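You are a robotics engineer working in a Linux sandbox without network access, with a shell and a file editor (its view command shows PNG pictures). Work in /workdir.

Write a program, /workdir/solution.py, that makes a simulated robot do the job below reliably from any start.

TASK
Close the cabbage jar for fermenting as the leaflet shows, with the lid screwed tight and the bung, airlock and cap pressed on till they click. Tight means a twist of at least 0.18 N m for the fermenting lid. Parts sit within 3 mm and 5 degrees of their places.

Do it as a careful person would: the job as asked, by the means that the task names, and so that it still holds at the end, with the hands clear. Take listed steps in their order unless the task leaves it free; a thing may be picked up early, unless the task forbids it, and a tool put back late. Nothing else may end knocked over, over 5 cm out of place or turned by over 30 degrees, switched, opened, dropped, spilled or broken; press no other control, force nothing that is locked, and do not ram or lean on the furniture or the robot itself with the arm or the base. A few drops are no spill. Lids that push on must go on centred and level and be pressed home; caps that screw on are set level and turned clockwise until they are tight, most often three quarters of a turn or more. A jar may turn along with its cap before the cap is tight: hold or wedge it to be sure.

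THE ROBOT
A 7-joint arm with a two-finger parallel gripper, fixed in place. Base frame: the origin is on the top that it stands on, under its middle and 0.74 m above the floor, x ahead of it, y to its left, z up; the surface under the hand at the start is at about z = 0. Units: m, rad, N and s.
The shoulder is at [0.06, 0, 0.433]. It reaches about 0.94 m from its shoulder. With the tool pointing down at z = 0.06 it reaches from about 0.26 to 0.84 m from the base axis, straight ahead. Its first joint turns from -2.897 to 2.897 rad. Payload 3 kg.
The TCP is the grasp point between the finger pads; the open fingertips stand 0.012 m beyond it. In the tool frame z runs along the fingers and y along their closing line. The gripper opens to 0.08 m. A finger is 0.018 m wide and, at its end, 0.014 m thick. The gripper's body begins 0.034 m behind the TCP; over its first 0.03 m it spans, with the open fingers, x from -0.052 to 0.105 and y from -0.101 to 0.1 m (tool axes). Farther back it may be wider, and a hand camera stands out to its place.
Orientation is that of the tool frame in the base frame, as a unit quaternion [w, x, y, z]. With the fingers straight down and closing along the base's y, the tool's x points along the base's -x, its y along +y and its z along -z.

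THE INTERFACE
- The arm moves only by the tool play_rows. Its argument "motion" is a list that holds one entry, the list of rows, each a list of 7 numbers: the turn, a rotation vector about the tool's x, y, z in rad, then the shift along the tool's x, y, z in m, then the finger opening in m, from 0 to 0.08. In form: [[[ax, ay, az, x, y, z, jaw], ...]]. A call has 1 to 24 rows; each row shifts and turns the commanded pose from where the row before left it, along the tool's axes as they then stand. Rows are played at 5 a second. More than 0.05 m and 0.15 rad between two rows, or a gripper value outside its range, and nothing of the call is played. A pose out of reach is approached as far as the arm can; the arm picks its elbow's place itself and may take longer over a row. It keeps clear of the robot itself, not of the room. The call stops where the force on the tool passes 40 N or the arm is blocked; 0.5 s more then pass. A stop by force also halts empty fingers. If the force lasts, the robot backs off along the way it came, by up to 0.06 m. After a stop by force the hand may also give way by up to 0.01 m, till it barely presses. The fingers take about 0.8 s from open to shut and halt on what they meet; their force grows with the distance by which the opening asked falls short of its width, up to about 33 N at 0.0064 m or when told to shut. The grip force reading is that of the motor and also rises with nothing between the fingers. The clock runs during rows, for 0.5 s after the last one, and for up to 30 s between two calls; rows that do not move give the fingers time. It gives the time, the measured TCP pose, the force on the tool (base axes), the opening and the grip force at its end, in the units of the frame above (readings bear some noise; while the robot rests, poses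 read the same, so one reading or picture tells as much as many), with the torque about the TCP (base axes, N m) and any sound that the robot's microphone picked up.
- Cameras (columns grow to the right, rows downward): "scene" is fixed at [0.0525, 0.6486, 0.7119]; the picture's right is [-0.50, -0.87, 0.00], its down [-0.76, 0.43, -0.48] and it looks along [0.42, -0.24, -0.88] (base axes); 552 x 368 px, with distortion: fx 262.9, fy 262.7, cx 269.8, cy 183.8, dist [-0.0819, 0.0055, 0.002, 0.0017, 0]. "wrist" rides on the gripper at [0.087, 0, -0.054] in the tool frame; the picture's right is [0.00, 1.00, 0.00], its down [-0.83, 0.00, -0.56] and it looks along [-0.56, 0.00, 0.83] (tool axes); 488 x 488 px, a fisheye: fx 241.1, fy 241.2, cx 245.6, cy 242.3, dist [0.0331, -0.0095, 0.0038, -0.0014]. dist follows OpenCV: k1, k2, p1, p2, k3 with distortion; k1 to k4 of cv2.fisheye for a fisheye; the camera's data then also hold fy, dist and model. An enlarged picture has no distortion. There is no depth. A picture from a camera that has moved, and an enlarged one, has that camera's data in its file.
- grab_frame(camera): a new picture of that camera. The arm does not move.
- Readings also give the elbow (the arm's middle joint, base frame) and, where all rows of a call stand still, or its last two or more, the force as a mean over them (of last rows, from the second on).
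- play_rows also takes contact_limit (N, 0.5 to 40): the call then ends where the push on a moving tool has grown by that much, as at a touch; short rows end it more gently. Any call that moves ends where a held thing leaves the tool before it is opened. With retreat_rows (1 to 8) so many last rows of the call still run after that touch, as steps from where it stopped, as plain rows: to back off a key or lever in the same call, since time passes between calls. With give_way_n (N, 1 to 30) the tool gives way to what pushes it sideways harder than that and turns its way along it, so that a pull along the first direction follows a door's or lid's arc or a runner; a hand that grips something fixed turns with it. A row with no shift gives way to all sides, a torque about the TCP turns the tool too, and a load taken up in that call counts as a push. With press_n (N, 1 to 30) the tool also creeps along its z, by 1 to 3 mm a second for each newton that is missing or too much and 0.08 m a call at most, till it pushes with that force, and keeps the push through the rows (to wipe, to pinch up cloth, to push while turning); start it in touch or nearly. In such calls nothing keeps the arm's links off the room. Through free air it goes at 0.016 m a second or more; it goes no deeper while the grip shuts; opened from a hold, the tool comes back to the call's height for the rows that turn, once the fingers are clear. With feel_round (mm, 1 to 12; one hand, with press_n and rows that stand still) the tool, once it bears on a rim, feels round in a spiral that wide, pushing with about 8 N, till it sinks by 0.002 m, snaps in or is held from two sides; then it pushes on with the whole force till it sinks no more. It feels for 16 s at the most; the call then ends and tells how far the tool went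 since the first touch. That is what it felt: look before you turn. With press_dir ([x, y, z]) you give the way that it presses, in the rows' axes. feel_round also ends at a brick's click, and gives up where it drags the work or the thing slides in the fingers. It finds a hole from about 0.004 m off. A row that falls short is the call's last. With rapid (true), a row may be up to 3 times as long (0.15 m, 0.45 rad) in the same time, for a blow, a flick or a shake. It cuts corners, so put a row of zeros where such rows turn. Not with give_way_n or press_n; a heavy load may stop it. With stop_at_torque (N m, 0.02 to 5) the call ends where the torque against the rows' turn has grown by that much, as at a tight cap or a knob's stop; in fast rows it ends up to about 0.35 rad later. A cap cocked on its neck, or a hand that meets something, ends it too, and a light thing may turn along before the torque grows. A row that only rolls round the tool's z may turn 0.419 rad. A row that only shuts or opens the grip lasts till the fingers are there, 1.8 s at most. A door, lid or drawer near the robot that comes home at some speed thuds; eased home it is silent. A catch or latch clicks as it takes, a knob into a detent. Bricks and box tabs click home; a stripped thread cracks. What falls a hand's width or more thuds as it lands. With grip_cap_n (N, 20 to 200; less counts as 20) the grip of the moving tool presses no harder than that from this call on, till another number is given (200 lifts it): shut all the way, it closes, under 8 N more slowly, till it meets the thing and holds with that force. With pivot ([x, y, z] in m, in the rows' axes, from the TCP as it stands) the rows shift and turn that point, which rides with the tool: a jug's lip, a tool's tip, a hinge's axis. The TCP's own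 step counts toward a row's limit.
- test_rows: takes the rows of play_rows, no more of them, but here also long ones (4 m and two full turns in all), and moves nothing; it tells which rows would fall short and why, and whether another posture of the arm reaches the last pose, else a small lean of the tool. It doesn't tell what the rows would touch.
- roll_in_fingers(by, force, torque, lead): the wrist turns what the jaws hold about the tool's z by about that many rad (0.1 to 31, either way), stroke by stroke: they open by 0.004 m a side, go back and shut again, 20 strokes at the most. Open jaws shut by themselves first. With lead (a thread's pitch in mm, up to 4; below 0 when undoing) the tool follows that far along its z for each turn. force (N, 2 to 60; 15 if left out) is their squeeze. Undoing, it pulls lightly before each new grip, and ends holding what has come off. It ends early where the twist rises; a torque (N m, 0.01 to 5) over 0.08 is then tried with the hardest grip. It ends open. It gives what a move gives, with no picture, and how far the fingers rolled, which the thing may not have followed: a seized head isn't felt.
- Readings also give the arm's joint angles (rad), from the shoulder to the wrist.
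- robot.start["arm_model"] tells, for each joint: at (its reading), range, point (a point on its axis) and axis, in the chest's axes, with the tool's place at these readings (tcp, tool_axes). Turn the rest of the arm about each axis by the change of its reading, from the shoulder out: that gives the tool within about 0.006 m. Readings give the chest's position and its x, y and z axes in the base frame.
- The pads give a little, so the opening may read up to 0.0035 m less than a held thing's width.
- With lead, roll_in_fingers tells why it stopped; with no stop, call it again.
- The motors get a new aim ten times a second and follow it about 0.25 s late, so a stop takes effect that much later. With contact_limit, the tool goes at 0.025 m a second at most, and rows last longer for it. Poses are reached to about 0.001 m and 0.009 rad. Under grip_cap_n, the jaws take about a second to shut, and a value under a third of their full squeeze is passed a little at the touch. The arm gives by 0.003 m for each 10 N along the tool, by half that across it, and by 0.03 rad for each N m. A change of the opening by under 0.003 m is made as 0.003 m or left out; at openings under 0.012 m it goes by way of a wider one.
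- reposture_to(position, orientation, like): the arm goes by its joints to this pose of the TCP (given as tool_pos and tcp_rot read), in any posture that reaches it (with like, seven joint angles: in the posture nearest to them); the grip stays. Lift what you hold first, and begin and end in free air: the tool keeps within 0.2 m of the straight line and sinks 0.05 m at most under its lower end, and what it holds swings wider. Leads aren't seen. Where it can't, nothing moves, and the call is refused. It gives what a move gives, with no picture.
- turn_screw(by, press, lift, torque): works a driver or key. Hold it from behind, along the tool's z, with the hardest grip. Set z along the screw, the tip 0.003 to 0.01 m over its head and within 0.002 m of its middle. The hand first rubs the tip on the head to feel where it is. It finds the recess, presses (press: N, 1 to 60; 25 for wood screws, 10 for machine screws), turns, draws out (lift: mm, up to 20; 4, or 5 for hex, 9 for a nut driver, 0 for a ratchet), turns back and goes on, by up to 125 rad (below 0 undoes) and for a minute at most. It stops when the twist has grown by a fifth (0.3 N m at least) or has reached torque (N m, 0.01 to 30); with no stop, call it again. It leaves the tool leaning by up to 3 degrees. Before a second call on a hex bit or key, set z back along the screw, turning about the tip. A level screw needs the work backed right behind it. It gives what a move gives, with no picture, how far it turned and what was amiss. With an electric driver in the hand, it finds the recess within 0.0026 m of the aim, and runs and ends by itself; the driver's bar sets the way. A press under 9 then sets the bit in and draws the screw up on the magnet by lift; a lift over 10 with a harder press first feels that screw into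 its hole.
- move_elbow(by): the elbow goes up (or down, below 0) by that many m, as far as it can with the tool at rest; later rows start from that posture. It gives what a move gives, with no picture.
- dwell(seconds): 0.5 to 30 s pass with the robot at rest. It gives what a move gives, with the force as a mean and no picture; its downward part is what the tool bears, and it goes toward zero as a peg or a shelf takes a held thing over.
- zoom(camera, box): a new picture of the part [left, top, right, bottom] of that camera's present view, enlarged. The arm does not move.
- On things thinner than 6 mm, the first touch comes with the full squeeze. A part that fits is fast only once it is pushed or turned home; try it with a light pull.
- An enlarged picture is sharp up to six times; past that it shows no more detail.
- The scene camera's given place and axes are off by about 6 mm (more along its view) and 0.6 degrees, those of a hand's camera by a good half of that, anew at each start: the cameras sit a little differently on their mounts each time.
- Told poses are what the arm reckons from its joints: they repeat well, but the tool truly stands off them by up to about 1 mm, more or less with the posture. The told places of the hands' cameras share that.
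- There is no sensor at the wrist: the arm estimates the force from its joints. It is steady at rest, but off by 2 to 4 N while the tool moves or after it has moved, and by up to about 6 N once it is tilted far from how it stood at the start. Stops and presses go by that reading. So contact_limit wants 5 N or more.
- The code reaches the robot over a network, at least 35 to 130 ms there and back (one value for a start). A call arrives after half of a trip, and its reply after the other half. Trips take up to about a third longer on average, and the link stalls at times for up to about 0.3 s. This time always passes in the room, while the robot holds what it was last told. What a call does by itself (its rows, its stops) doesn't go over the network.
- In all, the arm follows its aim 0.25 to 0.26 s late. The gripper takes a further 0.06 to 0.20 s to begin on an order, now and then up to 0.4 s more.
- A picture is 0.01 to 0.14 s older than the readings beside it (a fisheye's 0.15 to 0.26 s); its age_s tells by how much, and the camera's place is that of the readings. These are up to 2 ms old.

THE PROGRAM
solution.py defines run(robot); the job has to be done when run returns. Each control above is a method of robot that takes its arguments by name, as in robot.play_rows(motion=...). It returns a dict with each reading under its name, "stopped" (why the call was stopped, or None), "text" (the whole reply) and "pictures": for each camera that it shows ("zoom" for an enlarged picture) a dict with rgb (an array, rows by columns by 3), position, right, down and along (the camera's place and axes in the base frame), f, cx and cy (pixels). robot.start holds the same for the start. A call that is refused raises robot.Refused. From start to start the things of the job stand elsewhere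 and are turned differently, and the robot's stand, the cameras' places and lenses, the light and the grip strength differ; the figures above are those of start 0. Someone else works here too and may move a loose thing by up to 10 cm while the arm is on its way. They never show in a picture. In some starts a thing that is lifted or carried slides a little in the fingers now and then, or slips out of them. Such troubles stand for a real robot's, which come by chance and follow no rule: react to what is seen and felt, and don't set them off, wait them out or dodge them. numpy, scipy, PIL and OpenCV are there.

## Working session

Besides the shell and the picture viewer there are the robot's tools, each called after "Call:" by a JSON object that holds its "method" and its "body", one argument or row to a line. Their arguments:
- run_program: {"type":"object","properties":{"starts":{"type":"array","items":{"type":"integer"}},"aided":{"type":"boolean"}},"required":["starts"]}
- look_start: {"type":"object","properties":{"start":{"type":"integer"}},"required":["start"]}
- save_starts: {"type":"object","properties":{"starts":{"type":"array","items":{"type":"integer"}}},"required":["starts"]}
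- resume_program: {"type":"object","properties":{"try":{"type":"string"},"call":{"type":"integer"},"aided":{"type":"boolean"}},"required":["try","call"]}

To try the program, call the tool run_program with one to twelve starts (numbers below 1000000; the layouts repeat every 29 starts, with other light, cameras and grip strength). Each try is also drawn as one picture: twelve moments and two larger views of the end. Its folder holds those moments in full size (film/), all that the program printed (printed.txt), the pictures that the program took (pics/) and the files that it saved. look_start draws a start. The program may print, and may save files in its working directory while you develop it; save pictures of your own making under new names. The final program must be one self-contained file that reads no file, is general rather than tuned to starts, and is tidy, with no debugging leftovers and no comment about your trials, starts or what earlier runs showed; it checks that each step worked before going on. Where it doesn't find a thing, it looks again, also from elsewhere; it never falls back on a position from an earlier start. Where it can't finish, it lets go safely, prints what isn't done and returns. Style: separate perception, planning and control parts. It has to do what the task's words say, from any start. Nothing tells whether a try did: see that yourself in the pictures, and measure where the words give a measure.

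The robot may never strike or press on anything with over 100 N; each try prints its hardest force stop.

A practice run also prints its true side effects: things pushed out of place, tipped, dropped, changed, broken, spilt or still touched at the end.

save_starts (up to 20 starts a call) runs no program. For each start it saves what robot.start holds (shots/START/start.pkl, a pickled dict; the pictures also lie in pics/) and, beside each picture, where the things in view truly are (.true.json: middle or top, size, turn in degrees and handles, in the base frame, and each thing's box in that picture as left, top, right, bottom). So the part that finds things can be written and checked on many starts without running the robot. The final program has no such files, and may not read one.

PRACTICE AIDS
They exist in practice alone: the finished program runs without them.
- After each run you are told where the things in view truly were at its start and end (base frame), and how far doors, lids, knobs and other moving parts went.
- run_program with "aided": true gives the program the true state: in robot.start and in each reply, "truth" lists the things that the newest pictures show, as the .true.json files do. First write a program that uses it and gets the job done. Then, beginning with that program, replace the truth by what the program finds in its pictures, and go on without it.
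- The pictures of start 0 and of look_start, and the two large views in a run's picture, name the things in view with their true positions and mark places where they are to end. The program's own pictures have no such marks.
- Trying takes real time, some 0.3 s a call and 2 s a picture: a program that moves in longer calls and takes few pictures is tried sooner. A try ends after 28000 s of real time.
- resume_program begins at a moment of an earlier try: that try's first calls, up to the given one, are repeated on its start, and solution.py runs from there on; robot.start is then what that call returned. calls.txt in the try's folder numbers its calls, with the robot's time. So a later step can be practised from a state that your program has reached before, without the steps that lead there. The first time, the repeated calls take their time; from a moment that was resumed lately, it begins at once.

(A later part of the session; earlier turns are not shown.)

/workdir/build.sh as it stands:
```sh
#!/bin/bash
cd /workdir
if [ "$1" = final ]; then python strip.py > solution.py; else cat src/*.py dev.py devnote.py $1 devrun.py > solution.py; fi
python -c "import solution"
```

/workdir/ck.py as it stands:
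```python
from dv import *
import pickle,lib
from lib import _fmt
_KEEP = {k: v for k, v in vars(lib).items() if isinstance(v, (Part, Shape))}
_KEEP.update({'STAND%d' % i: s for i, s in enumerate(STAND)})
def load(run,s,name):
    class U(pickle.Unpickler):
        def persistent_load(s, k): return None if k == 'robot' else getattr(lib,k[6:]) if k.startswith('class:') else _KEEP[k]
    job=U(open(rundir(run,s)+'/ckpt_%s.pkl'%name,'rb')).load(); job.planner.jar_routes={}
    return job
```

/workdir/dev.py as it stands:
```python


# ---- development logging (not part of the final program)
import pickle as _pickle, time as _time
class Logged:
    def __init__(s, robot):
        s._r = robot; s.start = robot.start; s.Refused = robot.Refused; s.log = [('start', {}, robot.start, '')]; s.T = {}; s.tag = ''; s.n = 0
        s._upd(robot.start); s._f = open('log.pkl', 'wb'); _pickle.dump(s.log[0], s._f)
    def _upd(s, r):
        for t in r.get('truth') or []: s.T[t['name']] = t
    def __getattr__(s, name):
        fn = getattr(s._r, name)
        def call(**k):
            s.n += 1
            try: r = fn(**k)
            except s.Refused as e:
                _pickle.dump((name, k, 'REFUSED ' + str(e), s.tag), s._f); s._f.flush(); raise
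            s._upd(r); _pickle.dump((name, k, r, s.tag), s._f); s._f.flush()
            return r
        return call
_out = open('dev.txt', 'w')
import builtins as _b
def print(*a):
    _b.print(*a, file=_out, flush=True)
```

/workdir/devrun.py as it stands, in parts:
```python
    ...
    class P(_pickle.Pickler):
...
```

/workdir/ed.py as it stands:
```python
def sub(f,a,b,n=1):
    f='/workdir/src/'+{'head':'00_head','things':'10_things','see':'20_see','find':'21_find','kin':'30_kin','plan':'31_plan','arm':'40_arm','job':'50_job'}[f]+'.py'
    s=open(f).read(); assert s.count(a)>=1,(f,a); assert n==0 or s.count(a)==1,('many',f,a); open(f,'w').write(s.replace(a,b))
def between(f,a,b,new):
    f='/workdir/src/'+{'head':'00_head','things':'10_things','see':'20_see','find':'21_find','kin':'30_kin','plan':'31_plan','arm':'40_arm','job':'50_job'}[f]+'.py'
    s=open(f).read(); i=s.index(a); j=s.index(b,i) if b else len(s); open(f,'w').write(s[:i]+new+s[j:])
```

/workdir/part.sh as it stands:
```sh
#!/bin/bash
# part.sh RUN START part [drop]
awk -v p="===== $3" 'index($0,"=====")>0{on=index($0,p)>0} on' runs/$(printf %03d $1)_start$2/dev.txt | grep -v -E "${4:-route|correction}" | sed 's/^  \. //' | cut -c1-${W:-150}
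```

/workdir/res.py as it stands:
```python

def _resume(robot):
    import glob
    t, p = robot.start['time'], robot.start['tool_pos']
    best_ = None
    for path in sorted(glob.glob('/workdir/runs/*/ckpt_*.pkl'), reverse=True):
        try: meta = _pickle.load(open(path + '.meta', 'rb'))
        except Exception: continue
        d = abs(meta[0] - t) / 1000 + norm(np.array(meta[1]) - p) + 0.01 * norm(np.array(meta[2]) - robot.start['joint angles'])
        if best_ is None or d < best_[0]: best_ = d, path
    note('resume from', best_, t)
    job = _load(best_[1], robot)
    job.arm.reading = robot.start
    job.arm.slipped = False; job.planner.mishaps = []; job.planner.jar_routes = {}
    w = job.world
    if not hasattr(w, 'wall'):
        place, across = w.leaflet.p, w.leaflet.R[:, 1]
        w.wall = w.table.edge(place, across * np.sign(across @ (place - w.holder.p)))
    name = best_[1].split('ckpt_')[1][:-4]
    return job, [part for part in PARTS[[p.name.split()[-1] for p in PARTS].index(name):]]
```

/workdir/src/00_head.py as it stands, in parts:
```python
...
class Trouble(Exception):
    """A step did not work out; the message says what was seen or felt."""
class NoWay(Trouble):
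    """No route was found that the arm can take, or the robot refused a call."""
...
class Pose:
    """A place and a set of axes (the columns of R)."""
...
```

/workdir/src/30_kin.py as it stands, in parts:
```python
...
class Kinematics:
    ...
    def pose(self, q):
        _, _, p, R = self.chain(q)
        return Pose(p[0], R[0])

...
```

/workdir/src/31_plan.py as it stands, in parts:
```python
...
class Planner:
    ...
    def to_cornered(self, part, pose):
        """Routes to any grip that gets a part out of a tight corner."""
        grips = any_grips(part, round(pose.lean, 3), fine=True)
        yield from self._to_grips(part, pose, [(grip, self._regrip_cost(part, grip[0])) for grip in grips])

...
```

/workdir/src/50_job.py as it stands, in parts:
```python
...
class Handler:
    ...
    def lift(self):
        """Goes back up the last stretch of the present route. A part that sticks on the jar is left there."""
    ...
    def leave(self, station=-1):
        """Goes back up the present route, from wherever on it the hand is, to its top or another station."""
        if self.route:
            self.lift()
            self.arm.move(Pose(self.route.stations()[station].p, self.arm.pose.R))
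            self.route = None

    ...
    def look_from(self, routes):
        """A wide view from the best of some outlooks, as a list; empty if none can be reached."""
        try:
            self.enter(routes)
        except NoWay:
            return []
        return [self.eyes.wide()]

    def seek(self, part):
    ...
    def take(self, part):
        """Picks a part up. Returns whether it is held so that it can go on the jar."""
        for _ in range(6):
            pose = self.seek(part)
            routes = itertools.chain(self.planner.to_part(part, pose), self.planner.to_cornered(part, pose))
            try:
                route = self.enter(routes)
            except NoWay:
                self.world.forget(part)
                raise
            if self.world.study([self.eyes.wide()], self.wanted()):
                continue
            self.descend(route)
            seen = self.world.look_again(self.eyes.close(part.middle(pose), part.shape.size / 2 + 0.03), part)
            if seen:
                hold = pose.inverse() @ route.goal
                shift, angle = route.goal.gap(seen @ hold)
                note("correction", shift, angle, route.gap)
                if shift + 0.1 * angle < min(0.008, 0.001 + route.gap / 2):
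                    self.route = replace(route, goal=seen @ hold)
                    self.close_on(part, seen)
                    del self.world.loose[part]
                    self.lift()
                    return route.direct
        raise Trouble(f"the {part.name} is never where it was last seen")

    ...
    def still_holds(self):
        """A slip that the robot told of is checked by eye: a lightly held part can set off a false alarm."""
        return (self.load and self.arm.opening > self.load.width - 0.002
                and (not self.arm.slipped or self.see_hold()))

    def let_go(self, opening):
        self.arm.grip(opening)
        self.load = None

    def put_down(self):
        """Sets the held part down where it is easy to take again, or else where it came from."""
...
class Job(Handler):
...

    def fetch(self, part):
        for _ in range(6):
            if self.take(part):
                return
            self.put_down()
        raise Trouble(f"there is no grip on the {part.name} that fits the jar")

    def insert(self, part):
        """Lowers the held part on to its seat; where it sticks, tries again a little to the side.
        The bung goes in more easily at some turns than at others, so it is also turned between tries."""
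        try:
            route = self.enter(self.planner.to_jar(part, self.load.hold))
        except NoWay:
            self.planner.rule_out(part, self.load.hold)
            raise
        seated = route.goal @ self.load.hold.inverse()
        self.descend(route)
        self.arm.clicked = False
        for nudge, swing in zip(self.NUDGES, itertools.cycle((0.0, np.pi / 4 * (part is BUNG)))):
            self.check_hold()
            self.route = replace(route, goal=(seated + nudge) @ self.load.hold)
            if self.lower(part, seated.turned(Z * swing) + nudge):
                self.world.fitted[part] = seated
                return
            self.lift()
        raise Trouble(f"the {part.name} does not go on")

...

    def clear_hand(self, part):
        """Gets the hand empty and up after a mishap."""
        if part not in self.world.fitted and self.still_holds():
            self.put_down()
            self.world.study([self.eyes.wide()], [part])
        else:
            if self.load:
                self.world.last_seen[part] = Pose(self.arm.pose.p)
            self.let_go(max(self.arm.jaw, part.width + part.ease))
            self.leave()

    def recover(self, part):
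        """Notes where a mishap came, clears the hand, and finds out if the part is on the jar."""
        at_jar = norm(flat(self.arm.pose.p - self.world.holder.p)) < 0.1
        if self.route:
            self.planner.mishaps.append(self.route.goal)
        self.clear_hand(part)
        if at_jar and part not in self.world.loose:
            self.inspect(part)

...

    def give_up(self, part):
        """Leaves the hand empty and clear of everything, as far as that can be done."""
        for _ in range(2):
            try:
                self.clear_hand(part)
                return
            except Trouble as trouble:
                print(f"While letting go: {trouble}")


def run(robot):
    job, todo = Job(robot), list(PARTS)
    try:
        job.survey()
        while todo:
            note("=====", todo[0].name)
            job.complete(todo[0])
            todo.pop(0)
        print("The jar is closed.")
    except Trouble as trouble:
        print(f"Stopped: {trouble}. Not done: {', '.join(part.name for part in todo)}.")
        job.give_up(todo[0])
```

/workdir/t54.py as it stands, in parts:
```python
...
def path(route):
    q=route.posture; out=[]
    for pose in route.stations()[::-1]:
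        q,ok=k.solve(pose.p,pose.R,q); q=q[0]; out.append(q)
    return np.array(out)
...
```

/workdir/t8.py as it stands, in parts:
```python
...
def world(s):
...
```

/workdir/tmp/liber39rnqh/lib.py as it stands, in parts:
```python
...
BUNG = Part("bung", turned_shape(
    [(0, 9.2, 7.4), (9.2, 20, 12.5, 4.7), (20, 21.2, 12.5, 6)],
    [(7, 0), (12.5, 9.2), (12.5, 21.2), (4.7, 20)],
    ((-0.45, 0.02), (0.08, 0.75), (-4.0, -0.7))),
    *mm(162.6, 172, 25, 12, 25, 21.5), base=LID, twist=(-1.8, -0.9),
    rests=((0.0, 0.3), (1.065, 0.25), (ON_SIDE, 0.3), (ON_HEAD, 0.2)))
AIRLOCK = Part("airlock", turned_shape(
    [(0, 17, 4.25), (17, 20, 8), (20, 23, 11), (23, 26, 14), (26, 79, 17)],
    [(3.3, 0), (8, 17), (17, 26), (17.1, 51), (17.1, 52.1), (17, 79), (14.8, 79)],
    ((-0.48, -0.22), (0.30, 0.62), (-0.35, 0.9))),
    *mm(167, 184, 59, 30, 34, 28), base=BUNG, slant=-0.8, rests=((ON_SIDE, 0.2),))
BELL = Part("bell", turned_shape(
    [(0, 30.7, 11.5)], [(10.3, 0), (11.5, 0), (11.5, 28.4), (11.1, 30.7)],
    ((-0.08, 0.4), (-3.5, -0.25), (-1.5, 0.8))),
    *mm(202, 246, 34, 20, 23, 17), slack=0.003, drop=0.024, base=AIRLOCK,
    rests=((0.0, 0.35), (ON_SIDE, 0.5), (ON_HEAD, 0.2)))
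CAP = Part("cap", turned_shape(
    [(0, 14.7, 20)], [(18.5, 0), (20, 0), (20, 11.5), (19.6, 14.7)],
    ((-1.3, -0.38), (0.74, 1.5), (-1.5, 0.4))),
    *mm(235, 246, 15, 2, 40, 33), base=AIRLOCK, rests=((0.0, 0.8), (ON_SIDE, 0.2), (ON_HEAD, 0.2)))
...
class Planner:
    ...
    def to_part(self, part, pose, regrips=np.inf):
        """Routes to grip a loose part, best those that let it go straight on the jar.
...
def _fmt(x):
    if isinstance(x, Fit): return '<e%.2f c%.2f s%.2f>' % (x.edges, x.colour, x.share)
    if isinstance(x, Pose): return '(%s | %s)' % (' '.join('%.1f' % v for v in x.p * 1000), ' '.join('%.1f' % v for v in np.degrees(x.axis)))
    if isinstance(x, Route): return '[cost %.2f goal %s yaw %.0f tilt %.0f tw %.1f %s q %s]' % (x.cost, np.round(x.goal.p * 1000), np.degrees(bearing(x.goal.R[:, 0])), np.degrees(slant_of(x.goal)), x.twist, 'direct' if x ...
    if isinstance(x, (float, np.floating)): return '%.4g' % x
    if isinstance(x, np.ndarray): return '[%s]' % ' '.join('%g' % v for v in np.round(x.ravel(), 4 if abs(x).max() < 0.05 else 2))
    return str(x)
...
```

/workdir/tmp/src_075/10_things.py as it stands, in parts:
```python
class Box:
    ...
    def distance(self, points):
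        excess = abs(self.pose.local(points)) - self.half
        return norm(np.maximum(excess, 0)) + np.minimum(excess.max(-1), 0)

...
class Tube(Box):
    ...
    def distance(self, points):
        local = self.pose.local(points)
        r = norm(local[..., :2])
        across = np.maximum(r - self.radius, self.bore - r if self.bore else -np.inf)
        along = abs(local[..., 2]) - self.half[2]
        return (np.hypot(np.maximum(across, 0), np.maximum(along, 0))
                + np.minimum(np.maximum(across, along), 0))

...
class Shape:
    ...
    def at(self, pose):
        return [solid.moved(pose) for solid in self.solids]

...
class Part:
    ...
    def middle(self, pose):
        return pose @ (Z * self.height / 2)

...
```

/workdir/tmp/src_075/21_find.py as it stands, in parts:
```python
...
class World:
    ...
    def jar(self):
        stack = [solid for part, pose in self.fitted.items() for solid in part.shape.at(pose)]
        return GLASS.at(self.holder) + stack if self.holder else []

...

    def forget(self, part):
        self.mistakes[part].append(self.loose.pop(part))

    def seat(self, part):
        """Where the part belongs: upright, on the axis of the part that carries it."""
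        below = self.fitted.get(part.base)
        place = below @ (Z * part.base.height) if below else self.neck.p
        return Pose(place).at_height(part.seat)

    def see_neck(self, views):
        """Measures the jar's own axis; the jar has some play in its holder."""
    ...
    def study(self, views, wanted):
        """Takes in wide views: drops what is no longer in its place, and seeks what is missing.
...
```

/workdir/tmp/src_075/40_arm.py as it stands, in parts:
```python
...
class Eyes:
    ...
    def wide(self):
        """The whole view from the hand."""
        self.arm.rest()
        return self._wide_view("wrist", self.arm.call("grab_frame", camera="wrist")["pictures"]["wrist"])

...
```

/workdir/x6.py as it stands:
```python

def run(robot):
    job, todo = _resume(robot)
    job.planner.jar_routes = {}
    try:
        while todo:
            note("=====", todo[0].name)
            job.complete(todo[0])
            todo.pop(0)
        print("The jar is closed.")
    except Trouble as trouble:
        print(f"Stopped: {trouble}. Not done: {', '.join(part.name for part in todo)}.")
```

```bash
cd /workdir; W=180 ./part.sh 79 20 bung | head -40; ls runs/079_start20/film
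```

```text
251 ===== bung
bung: the hand finds no clear way
258 on jar bung <e0.17 c0.00 s1.00> (0.1 -0.2 -0.9 | -0.2 -0.1 57.3)
258 on jar, wider bung <e0.17 c0.00 s1.00> (0.1 -0.2 -0.9 | -0.2 -0.1 57.3)
261 clutter True <e0.64 c0.41 s1.00> (122.5 -706.0 68.0 | 16.7 41.8 35.5)
261 located bung <e0.62 c0.88 s1.00> (194.3 -132.0 0.0 | 0.0 0.0 57.3) 1
bung: the hand finds no clear way
265 located bung <e0.42 c0.88 s1.00> (194.2 -132.1 -0.0 | 0.0 0.0 57.3) 1
bung: the hand finds no clear way
269 located bung <e0.24 c0.93 s1.00> (194.2 -132.0 -0.0 | 0.0 0.0 57.3) 1
bung: the hand finds no clear way
273 located bung None None 2
276 located bung <e0.63 c0.81 s1.00> (184.0 -123.5 6.3 | 42.9 -25.8 27.8) 4
bung: the hand finds no clear way
280 located bung <e0.86 c0.32 s0.74> (434.9 -192.3 34.5 | -28.1 49.9 0.0) 2
bung: the hand finds no clear way
284 located bung None None 1
287 located bung <e0.50 c0.82 s1.00> (183.1 -127.2 6.3 | 48.4 -13.1 27.8) 4
bung: the hand finds no clear way
292 located bung None None 1
295 located bung <e0.67 c0.63 s1.00> (202.9 -122.5 12.5 | -34.1 -46.0 0.0) 4
bung: the hand finds no clear way
299 located bung <e0.75 c0.23 s0.68> (213.4 -69.4 51.2 | 0.0 0.0 -57.3) 2
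bung: the hand finds no clear way
303 located bung None None 1
306 located bung <e0.73 c0.30 s0.87> (287.7 16.9 36.3 | 44.4 -23.3 27.8) 3
311 gone bung <e0.38 c0.24 s1.00>
311 located bung <e0.38 c0.84 s0.72> (185.5 -140.9 6.3 | 43.1 25.6 27.8) 2
320 close look bung <e0.21 c0.69 s1.00> 0.0<e0.92 c0.97 s1.00> 1.1<e0.24 c0.79 s1.00> 3.1<e0.40 c0.73 s1.00>
bung: the hand finds no clear way
Stopped: the bung could not be put on. Not done: bung, airlock, bell, cap.
322 cpu 799.6
00_0s.png
01_31s.png
02_76s.png
03_98s.png
04_122s.png
05_186s.png
06_250s.png
07_337s.png
08_422s.png
09_575s.png
10_734s.png
11_944s.png
```

Call:
{"method": "look_start", "body": {
  "start": 20
}}

```text
time: 0.0
tool_pos: [0.3733, -0.31, 0.3573]
tcp_rot: [0.0, 0.0, 1.0, 0.0]
wrist_force: [0.0, 0.0, 0.0]
torque: [0.0, 0.0, 0.0]
opening: 0.0799
grasp_force: 0.1
joint angles: [-0.749, -0.218, -0.031, 2.522, -0.009, 0.84, -0.773]
elbow: [0.0671, -0.0102, 0.759]
chest position: [-0.0, -0.0001, 0.433]
chest axes: [[1.0, 0.0, 0.0], [0.0, 1.0, 0.0], [0.0, 0.0, 1.0]]
pictures: runs/080_start20/pics/000_scene.png, runs/080_start20/pics/000_wrist.png
```

View /workdir/runs/080_start20/pics/000_scene.png

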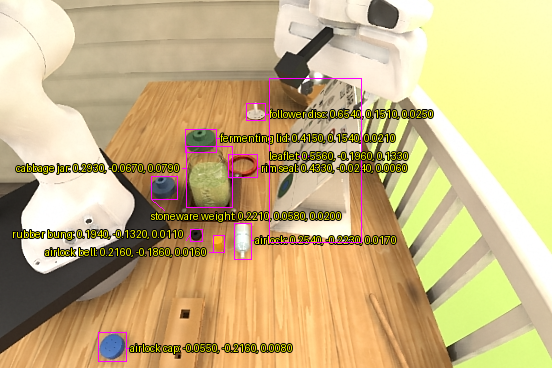

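View /workdir/runs/079_start20/film/07_337s.png

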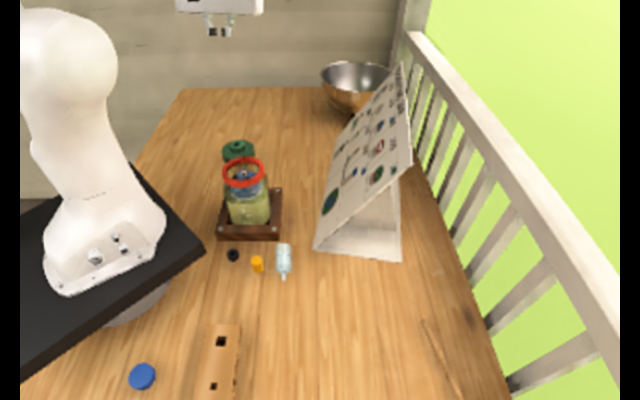

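```bash
cd /workdir; cat > t71.py <<'EOF'
from ck import *
from lib import _fmt
job=load(79,20,'bung'); w,P=job.world,job.planner; k=P.kinematics
for p,ps in w.loose.items(): print(p.name,_fmt(ps))
def test(part,fine=True):
    t0=time.time(); pose=w.loose[part]
    r=next(P.to_part(part,pose),None); print(part.name,'part',r and _fmt(r),r and round(r.gap,4),round(time.time()-t0))
    if not r and fine:
        r=next(P.to_cornered(part,pose),None); print(part.name,'cornered',r and _fmt(r),r and round(r.gap,4),round(time.time()-t0))
    if r: print(np.round(r.path[[0,3,-1]],2))
test(BELL); test(AIRLOCK); test(CAP)
del w.loose[BELL]; test(BUNG)
del w.loose[AIRLOCK]; test(BUNG)
EOF
python t71.py
```

```text
bung (194.4 -132.5 0.0 | 0.0 0.0 57.3)
airlock (228.1 -253.4 17.0 | 38.6 42.4 0.0)
bell (215.6 -186.6 -0.0 | 0.0 0.0 57.3)
cap (-54.2 -214.5 0.0 | 0.0 0.0 57.3)
bell part [cost 3.78 goal [ 216. -187.   35.] yaw -75 tilt -17 tw 0.0 direct q [-1.8 -0.8  0.8  2.8  0.6  1.3 -3.3]] 0.0106 7
[[-1.25  0.62  0.1   2.81 -0.59  0.02 -2.4 ]
 [-1.53  0.41  0.38  2.87 -0.5   0.22 -2.49]
 [-1.81 -0.76  0.84  2.75  0.58  1.35 -3.29]]
airlock part [cost 4.64 goal [ 241. -247.   18.] yaw 63 tilt 34 tw 0.0 REGRIP q [-1.4 -0.3  0.1  2.6  0.5  1.3  0.5]] 0.0192 3
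[[-1.36  0.7   0.25  2.53  0.79  0.44  0.11]
 [-1.35  0.54  0.17  2.55  0.69  0.58  0.18]
 [-1.36 -0.31  0.1   2.63  0.46  1.31  0.55]]
cap part [cost 2.90 goal [ -54. -214.   17.] yaw -120 tilt -17 tw 0.0 direct q [-2.1 -0.5 -0.   2.8  0.   1.2 -3.1]] 0.0181 6
[[-2.08  0.66  0.02  2.79  0.04 -0.01 -3.14]
 [-2.07  0.43  0.01  2.85  0.03  0.16 -3.14]
 [-2.06 -0.53 -0.01  2.79  0.    1.19 -3.12]]
bung part [cost 5.89 goal [ 194. -132.   28.] yaw 90 tilt 49 tw 0.0 REGRIP q [-1.  -0.4 -0.1  2.7  0.3  1.6  0.3]] 0.0034 9
[[-1.07  0.7   0.05  2.64  0.63  0.67 -0.12]
 [-1.06  0.57 -0.03  2.62  0.52  0.82 -0.05]
 [-1.04 -0.37 -0.14  2.72  0.26  1.58  0.31]]
bung part [cost 5.08 goal [ 194. -132.   27.] yaw 90 tilt 57 tw 0.0 REGRIP q [-1.1 -0.2 -0.1  2.6  0.3  1.7  0.3]] 0.0069 1
[[-1.14  0.76  0.05  2.55  0.51  0.84 -0.06]
 [-1.14  0.67 -0.01  2.49  0.43  0.98 -0.02]
 [-1.13 -0.24 -0.08  2.63  0.29  1.7   0.26]]
```

```bash
cd /workdir; cat > e4.py <<'EOF'
from ed import *
sub('job','''        """Picks a part up. Returns whether it is held so that it can go on the jar."""''','''        """Picks a part up. Returns False if the hand finds no clear way to it."""''')
sub('job','''            except NoWay:
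                self.world.forget(part)
                raise
            if self.world.study''','''            except NoWay:
                return False
            if self.world.study''')
sub('job','''                    self.lift()
                    return route.direct
''','''                    self.lift()
                    return True
''')
between('job','    def fetch(self, part):','    def insert(self, part):','''    def fetch(self, part):
        """Picks a part up in a grip that fits the jar. If other parts hem it in, they are moved away first."""
        for _ in range(8):
            if self.take(part):
                if self.load.origin.direct:
                    return
            elif not any(self.take(other) for other in self.world.neighbours(part)):
                self.world.forget(part)
                raise NoWay("the hand finds no clear way to it")
            self.put_down()
        raise Trouble(f"there is no grip on the {part.name} that fits the jar")

''')
between('job','    def clear_hand(self, part):','    def recover(self, part):','''    def clear_hand(self):
        """Gets the hand empty and up after a mishap."""
        part = self.load and self.load.part
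        if part not in self.world.fitted and self.still_holds():
            self.put_down()
            self.world.study([self.eyes.wide()], [part])
        else:
            if part:
                self.world.last_seen[part] = Pose(self.arm.pose.p)
            self.let_go(max(self.arm.jaw, self.route.opening if self.route else 0.08))
            self.leave()

''')
sub('job','self.clear_hand(part)','self.clear_hand()',0)
sub('job','def give_up(self, part):','def give_up(self):')
sub('job','job.give_up(todo[0])','job.give_up()')
sub('find','''    def forget(self, part):
        self.mistakes[part].append(self.loose.pop(part))
''','''    def forget(self, part):
        if part in self.loose:
            self.mistakes[part].append(self.loose.pop(part))

    def neighbours(self, part):
        """The other loose parts that lie within a hand's breadth of a part, nearest first."""
        place = part.middle(self.loose[part])
        gaps = {other: distance(other.shape.at(pose), place) for other, pose in self.loose.items() if other is not part}
        return sorted((other for other in gaps if gaps[other] < 0.14), key=gaps.get)
''')
EOF
python e4.py; awk 'length>120 && !/note\(/' src/*.py; ./build.sh "res.py x6.py"; grep "=====" runs/079_start20/dev.txt
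```

```text
  . 26 ===== follower disc
  . 64 ===== weight
  . 131 ===== rim seal
  . 165 ===== lid
  . 251 ===== bung
```

Call:
{"method": "resume_program", "body": {
  "try": "079_start20",
  "call": 251,
  "aided": true
}}

```text
start 20: the program ran to its end; ended at 1819 s after 761 calls; force stops 0; side effects: none; picture: runs/081_start20/film.png
truly, at the start (base frame, m): follower disc middle [0.654, 0.151, 0.025], turned -137.0 degrees; stoneware weight middle [0.221, 0.058, 0.02], turned 19.0 degrees; rim seal middle [0.433, -0.024, 0.006], turned -118.0 degrees; airlock bell middle [0.216, -0.186, 0.016], turned -117.0 degrees; fermenting lid middle [0.415, 0.154, 0.021], turned 142.0 degrees; rubber bung middle [0.194, -0.132, 0.011], turned -143.0 degrees; airlock middle [0.254, -0.223, 0.017], turned -131.0 degrees; airlock cap middle [-0.055, -0.216, 0.008], turned -129.0 degrees; leaflet middle [0.556, -0.196, 0.133], turned -146.0 degrees; cabbage jar middle [0.293, -0.067, 0.079], turned -135.0 degrees
truly, at the end (base frame, m): follower disc middle [0.294, -0.067, 0.119], turned 7.0 degrees; stoneware weight middle [0.294, -0.067, 0.119], turned -80.0 degrees; airlock bell middle [0.295, -0.069, 0.217], turned -38.0 degrees; fermenting lid middle [0.293, -0.067, 0.151], turned -53.0 degrees; rubber bung middle [0.293, -0.067, 0.173], turned 32.0 degrees; airlock middle [0.294, -0.068, 0.206], turned -27.0 degrees; airlock cap middle [0.294, -0.068, 0.243], turned -171.0 degrees; cabbage jar middle [0.293, -0.067, 0.079], turned -140.0 degrees; leaflet middle [0.556, -0.196, 0.133], turned -146.0 degrees
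cap: it slipped out of the fingers
cap: the cap is never where it was last seen
cap: the cap is never where it was last seen
cap: the cap is never where it was last seen
cap: it slipped out of the fingers
The jar is closed.
```

```bash
cd /workdir; cut -c1-170 runs/081_start20/dev.txt | grep -v "at mouth" | sed -n 1,125p
```

```text
  . 0 resume from (np.float64(0.00032360679774994503), '/workdir/runs/079_start20/ckpt_bung.pkl') 462.7
  . 0 ===== bung
  . 0 route [cost 3.78 goal [ 216. -187.   35.] yaw -75 tilt -17 tw 0.0 direct q [-1.8 -0.8  0.8  2.8  0.6  1.3 -3.3]] (-1, -1)
  . 10 close look bell <e0.94 c0.98 s1.00> 0.0<e0.94 c0.98 s1.00> 1.6<e0.50 c0.53 s1.00> 3.1<e0.73 c0.82 s1.00>
  . 10 correction 0.000759 0 0.01057
  . 14 gripped bell 0.0218 43.1 [0.001 0.0001 -0.0001]
  . 15 route [cost 0.43 goal [520. 159.  35.] yaw 15 tilt -17 tw 0.0 direct q [ 0.3  0.1  0.   2.1  0.   1.3 -3.1]] (-2, -3)
  . 26 route [cost 5.89 goal [ 194. -132.   28.] yaw 90 tilt 49 tw 0.0 REGRIP q [-1.  -0.4 -0.1  2.7  0.3  1.6  0.3]] (-1, -1)
  . 35 close look bung <e0.94 c0.99 s1.00> 0.0<e0.94 c0.99 s1.00> 1.1<e0.23 c0.79 s1.00> 3.1<e0.35 c0.71 s1.00>
  . 35 correction 0.0007959 0 0.003393
  . 40 gripped bung 0.0212 6 [0.0005 -0.0006 -0.0002]
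  . 41 route [cost 0.47 goal [ 294. -387.   28.] yaw 30 tilt 48 tw 0.0 direct q [-1.3 -0.  -0.1  2.4  0.8  1.3  0.8]] (-2, -3)
  . 51 route [cost 2.72 goal [ 294. -387.   27.] yaw -120 tilt -17 tw 0.0 direct q [-2.1 -0.1  0.9  2.3  0.4  1.1 -2.4]] (-1, -1)
  . 59 close look bung <e0.16 c0.04 s1.00> 1.6<e0.38 c0.70 s1.00> 1.6<e0.42 c0.65 s1.00> 1.6<e0.40 c0.64 s1.00> 3.1<e0.49 c0.73 s1.00>
  . 59 route [cost 0.42 goal [ 277. -360.  400.] yaw 121 tilt 13 tw 0.0 direct q [-1.  -0.2  0.   2.4  0.   1.2  0. ]] (-1, -1)
  . 63 clutter True <e0.58 c0.37 s1.00> (118.4 -711.9 68.0 | 11.7 40.5 38.8)
  . 63 located bung <e0.73 c0.73 s1.00> (333.2 -368.1 21.2 | 0.0 0.0 -57.3) 1
  . 63 route [cost 9.55 goal [ 333. -368.   18.] yaw 15 tilt 52 tw 0.0 REGRIP q [-1.3 -0.1 -0.   2.5  1.1  1.1  0.8]] (-1, -1)
  . 71 close look bung <e0.74 c0.93 s1.00> 0.0<e0.69 c0.46 s1.00> 3.1<e0.74 c0.93 s1.00>
  . 71 correction 0.001561 0 0.03371
  . 75 gripped bung 0.0209 6.7 [0.0004 -0.0002 0.0004]
  . 76 route [cost 0.51 goal [ 288. -392.   19.] yaw -135 tilt -26 tw 0.0 direct q [-1.  -0.  -0.2  2.3  0.5  1.1 -2.3]] (-2, -3)
  . 86 route [cost 5.74 goal [ 294. -387.   17.] yaw -135 tilt 10 tw 0.0 REGRIP q [-1.2 -0.2  0.2  2.5 -0.2  0.8 -1.6]] (-1, -1)
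  . 94 close look bung <e0.46 c0.75 s1.00> 1.1<e0.68 c0.89 s1.00> 1.1<e0.68 c0.89 s1.00> 1.6<e0.47 c0.75 s1.00> 1.6<e0.51 c0.77 s1.00>
  . 94 correction 0.01226 0.5096 0.04341
  . 94 route [cost 4.73 goal [ 298. -387.   18.] yaw 49 tilt 10 tw 0.0 REGRIP q [-2.1 -0.2  1.   2.4  0.4  0.9  0.9]] (-1, -1)
  . 103 close look bung <e0.93 c1.00 s1.00> 0.0<e0.32 c0.87 s1.00> 1.1<e0.93 c1.00 s1.00> 1.1<e0.36 c0.73 s1.00> 1.1<e0.34 c0.69 s1.00> 1.6<e0.37 c0.70 s1.00>
  . 103 correction 0.0008263 0.002983 0.02014
  . 108 gripped bung 0.0207 4.6 [-0.0005 0.0001 -0]
  . 109 route [cost 0.47 goal [ 295. -386.   29.] yaw 30 tilt 63 tw 0.0 direct q [-1.3  0.1 -0.1  2.3  1.   1.5  0.7]] (-2, -2)
  . 120 route [cost 2.72 goal [ 294. -387.   27.] yaw -120 tilt -17 tw 0.0 direct q [-2.1 -0.1  0.9  2.3  0.4  1.1 -2.4]] (-1, -1)
  . 128 close look bung <e0.98 c0.88 s1.00> 0.0<e0.98 c0.88 s1.00> 1.1<e0.34 c0.67 s1.00> 1.6<e0.43 c0.73 s1.00> 1.6<e0.32 c0.68 s1.00>
  . 128 correction 0.000149 0 0.05
  . 133 gripped bung 0.0212 5.7 [0.0007 -0.0002 -0.0001]
  . 134 route [cost 0.99 goal [294. -67. 190.] yaw -30 tilt -17 tw -0.9 direct q [ 0.2 -0.6 -0.5  2.8 -0.2  1.2 -2.7]] (-2, -3)
  . 142 in hand bung <e0.76 c0.53 s0.84> shift [0.44 0.16 -0.48] turn [0.22 0.44 -0.07]
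  . 149 pressed 10 [0.14 0.04 7.36] [-2.3, -0.7, 10.5] False
  . 150 pressed 15 [0.14 -0.06 6.56] [-3.4, -2.5, 15.5] False
  . 151 pressed 20 [0.44 -0.36 6.36] [-4.6, -2.4, 19.2] False
  . 152 pressed 20 [1.34 -0.86 6.06] [-3.4, -4.2, 17.0] False
  . 154 eased [1.04 -0.56 6.16] [3.1, -6.0, -0.3]
  . 154 lowered [1.03 -0.66 6.16] [3.1, -6.0, -0.3] False
  . 158 in hand bung <e0.68 c0.55 s0.81> shift [0.03 0.19 -0.12] turn [-0.31 -0.37 0.09]
  . 165 pressed 10 [-0.3 -0.54 0.14] [-0.1, 0.9, 7.3] False
  . 167 eased [0.1 -0.44 1.14] [0.1, -1.3, -0.1]
  . 167 lowered [0.44 0.03 1.14] [0.1, -1.3, -0.1] False
  . 170 in hand bung <e0.75 c0.59 s0.84> shift [0.29 -0.03 0.6] turn [0.06 0.28 -0.02]
  . 170 light 0.023 42.3 [-0.3, -1.0, -0.9] False
  . 171 turned -0.9 [-0.34 -0.19 0.91] [1.0, -0.6, 0.0] 42 False
  . 175 in hand bung <e0.71 c0.65 s1.00> shift [0.74 0.11 2.97] turn [0.14 -0.63 -0.04]
  . 177 settled [-0.22 -0.24 0.22]
  . 178 gripped again [-0.22 -0.24 0.22] 0.0245 6.3 [-0.5, -0.9, 0.5]
  . 178 light 0.0245 6.3 [-0.5, -0.9, 0.5] False
  . 179 turned -0.1813 [0.0112 -0.0285 -0.0499] [-1.8, -0.7, -1.2] 6.1 False
  . 180 turned -0.361 [-0.26 -0.01 0.05] [1.6, 2.1, -1.8] 7.2 True
  . 181 route [cost 1.29 goal [332. -78. 343.] yaw -90 tilt 0 tw 0.0 direct q [ 0.2 -0.8 -0.5  3.  -0.4  1.  -1.5]] (-1, -1)
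  . 186 route [cost 1.29 goal [332. -78. 343.] yaw 90 tilt 0 tw 0.0 direct q [ 0.2 -0.8 -0.5  3.  -0.4  1.   1.6]] (-1, -1)
  . 189 on jar bung <e0.78 c0.97 s1.00> (0.0 -0.2 0.2 | -0.3 0.0 57.3)
  . 189 ===== airlock
  . 189 route [cost 3.63 goal [ 264. -214.   23.] yaw 48 tilt 57 tw 0.0 REGRIP q [-1.5 -0.2  0.1  2.7  0.7  1.5  0.5]] (-1, -1)
  . 198 close look airlock <e0.91 c0.46 s1.00> 1.6<e0.91 c0.46 s1.00> 1.6<e0.91 c0.46 s1.00> 1.6<e0.90 c0.46 s1.00>
  . 198 correction 0.001227 0.0186 0.02891
  . 202 gripped airlock 0.0331 43.5 [-0.0008 0.0001 0.0004]
  . 203 route [cost 0.76 goal [ 207. -389.   23.] yaw -105 tilt 57 tw 0.0 direct q [-0.9 -0.2 -0.1  2.7 -1.7  0.7 -0.8]] (-2, -1)
  . 215 route [cost 1.29 goal [ 206. -395.   18.] yaw 75 tilt 46 tw 0.0 direct q [-1.6  0.3  0.2  2.   0.3  1.7  0.4]] (-1, -1)
  . 224 close look airlock <e0.97 c0.44 s1.00> 1.6<e0.98 c0.44 s1.00> 1.6<e0.98 c0.44 s1.00>
  . 224 correction 0.002867 0.01029 0.05
  . 228 gripped airlock 0.0331 44.2 [-0 -0.0004 0.0008]
airlock: it slipped out of the fingers
  . 231 route [cost 0.42 goal [ 188. -400.  400.] yaw 108 tilt 13 tw 0.0 direct q [-1.3 -0.2  0.   2.4  0.   1.2  0. ]] (-1, -1)
  . 234 located airlock <e0.51 c0.64 s1.00> (201.7 -403.3 79.0 | 0.0 0.0 -57.3) 1
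  . 234 route [cost 3.65 goal [ 202. -403.   39.] yaw -75 tilt -30 tw 0.0 REGRIP q [-1.3  0.1  0.   2.1  0.   1.5 -3.1]] (-1, -1)
  . 238 gone airlock <e0.32 c0.38 s1.00>
  . 238 located airlock <e0.65 c0.46 s1.00> (212.3 -364.4 17.0 | -11.9 -56.0 0.0) 1
  . 238 route [cost 2.28 goal [ 200. -422.   18.] yaw 78 tilt 46 tw 0.0 direct q [-1.5  0.4  0.1  1.8  0.2  1.7  0.3]] (-1, -1)
  . 246 close look airlock <e0.97 c0.42 s1.00> 1.6<e0.97 c0.42 s1.00> 1.6<e0.97 c0.42 s1.00>
  . 246 correction 0.001979 0.03041 0.05
  . 250 gripped airlock 0.0335 44.8 [0.0001 0.0003 0.0001]
airlock: it slipped out of the fingers
  . 253 route [cost 0.42 goal [ 174. -404.  400.] yaw 106 tilt 13 tw 0.0 direct q [-1.3 -0.2  0.   2.4  0.   1.2  0. ]] (-1, -1)
  . 256 located airlock <e0.46 c0.54 s1.00> (198.8 -423.8 79.0 | 0.0 0.0 -57.3) 1
  . 256 route [cost 3.65 goal [ 199. -424.   39.] yaw -75 tilt -30 tw 0.0 REGRIP q [-1.3  0.2  0.   2.   0.   1.5 -3.1]] (-1, -1)
  . 260 gone airlock <e0.36 c0.31 s1.00>
  . 260 located airlock <e0.65 c0.47 s1.00> (208.4 -386.0 17.0 | -11.7 -56.1 0.0) 1
  . 260 route [cost 2.40 goal [ 196. -444.   18.] yaw 78 tilt 40 tw 0.0 direct q [-1.5  0.3  0.1  1.8  0.2  1.6  0.3]] (-1, -1)
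  . 268 close look airlock <e0.88 c0.32 s1.00> 1.6<e0.88 c0.32 s1.00> 1.6<e0.89 c0.32 s1.00> 1.6<e0.88 c0.32 s1.00>
  . 268 correction 0.00254 0.04336 0.05
  . 272 gripped airlock 0.0329 35.5 [0.0011 0.0001 -0.0008]
  . 273 route [cost 0.42 goal [295. -68. 226.] yaw -15 tilt -50 tw 0.0 direct q [-0.3 -0.3 -0.   2.5 -0.   1.8 -3.1]] (-2, -1)
  . 281 in hand airlock <e0.87 c0.64 s0.81> shift [1.04 0.55 -1.79] turn [-0.23 1.79 0.27]
  . 286 lowered [0.34 0.06 1.11] [3.6, -3.0, 0.9] False
  . 287 route [cost 2.13 goal [294. -67. 226.] yaw 0 tilt -17 tw 0.0 direct q [ 0.3 -0.6 -0.6  2.8 -0.4  1.2 -3.1]] (-1, -1)
  . 297 gripped airlock 0.0338 45.4 [0.0003 -0.0003 -0.0003]
  . 298 pressed 10 [0.8 -0.43 -0.63] [0.5, 0.1, 9.2] False
  . 299 pressed 15 [1 -0.43 -0.83] [-1.1, 0.3, 15.4] False
  . 300 pressed 20 [1.1 -0.33 -1.43] [-2.8, 2.5, 20.1] True
  . 302 eased [0.7 -0.23 -1.33] [1.2, -0.5, -0.8]
  . 303 route [cost 1.29 goal [332. -78. 343.] yaw -90 tilt 0 tw 0.0 direct q [ 0.2 -0.8 -0.5  3.  -0.4  1.  -1.5]] (-1, -1)
  . 308 route [cost 1.29 goal [332. -78. 343.] yaw 90 tilt 0 tw 0.0 direct q [ 0.2 -0.8 -0.5  3.  -0.4  1.   1.6]] (-1, -1)
  . 311 on jar airlock <e0.92 c0.64 s1.00> (0.1 -0.1 0.0 | -0.2 -0.3 57.3)
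  . 311 ===== bell
  . 311 route [cost 2.31 goal [520. 159.  35.] yaw 15 tilt -17 tw 0.0 direct q [ 0.3  0.1  0.   2.1  0.   1.2 -3.1]] (-1, -1)
  . 319 close look bell <e0.94 c0.82 s1.00> 0.0<e0.94 c0.82 s1.00> 3.1<e0.71 c0.68 s1.00>
  . 319 correction 0.0006102 0 0.05
  . 323 gripped bell 0.0218 35.3 [0.0003 -0.0003 -0.0002]
  . 324 route [cost 0.88 goal [293. -68. 261.] yaw -0 tilt -17 tw 0.0 direct q [ 0.3 -0.7 -0.5  2.7 -0.4  1.3 -3.1]] (-2, -3)
  . 331 in hand bell <e0.93 c0.69 s0.79> shift [-0.35 0.2 -0.31] turn [0.01 0.06 -0]
  . 336 lowered [0.54 -0.4 0.85] [1.7, -2.0, 0.1] False
  . 337 route [cost 1.29 goal [332. -78. 343.] yaw -90 tilt 0 tw 0.0 direct q [ 0.2 -0.8 -0.5  3.  -0.4  1.  -1.5]] (-1, -1)
  . 342 route [cost 1.29 goal [332. -78. 343.] yaw 90 tilt 0 tw 0.0 direct q [ 0.2 -0.8 -0.5  3.  -0.4  1.   1.6]] (-1, -1)
  . 345 on jar bell <e0.70 c0.30 s1.00> (1.8 -1.2 0.3 | -0.1 -0.0 57.3)
  . 345 on jar, wider bell <e0.70 c0.30 s1.00> (1.8 -1.2 0.3 | -0.1 -0.0 57.3)
  . 345 ===== cap
  . 345 route [cost 2.90 goal [ -54. -214.   17.] yaw -120 tilt -17 tw 0.0 direct q [-2.1 -0.5 -0.   2.8  0.   1.2 -3.1]] (-1, -1)
  . 355 close look cap <e0.89 c0.76 s1.00> 0.0<e0.88 c0.76 s1.00> 3.1<e0.67 c0.76 s1.00>
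  . 355 correction 0.001069 0 0.01815
  . 359 gripped cap 0.0385 44 [0.0001 0.0001 0.0004]
  . 360 route [cost 0.90 goal [293. -68. 252.] yaw -0 tilt -17 tw 0.0 direct q [ 0.3 -0.6 -0.6  2.8 -0.4  1.3 -3.1]] (-1, -1)
cap: it slipped out of the fingers
  . 365 route [cost 0.42 goal [ 323. -328.  400.] yaw 129 tilt 13 tw 0.0 direct q [-0.9 -0.2  0.   2.4  0.   1.2  0. ]] (-1, -1)
  . 368 located cap <e0.91 c0.46 s1.00> (362.1 -348.5 14.7 | 0.0 0.0 -57.3) 1
  . 368 route [cost 7.05 goal [ 362. -348.   23.] yaw 45 tilt 57 tw 0.0 REGRIP q [-1.1  0.2 -0.1  2.2  0.9  1.5  0.7]] (-1, -1)
  . 376 close look cap <e0.94 c0.59 s1.00> 0.0<e0.84 c0.80 s1.00> 3.1<e0.94 c0.59 s1.00>
  . 376 correction 0.03129 3.142 0.01289
  . 376 route [cost 5.05 goal [ 364. -349.   18.] yaw 45 tilt 49 tw 0.0 REGRIP q [-1.1  0.1 -0.1  2.3  0.8  1.3  0.7]] (-1, -1)
```

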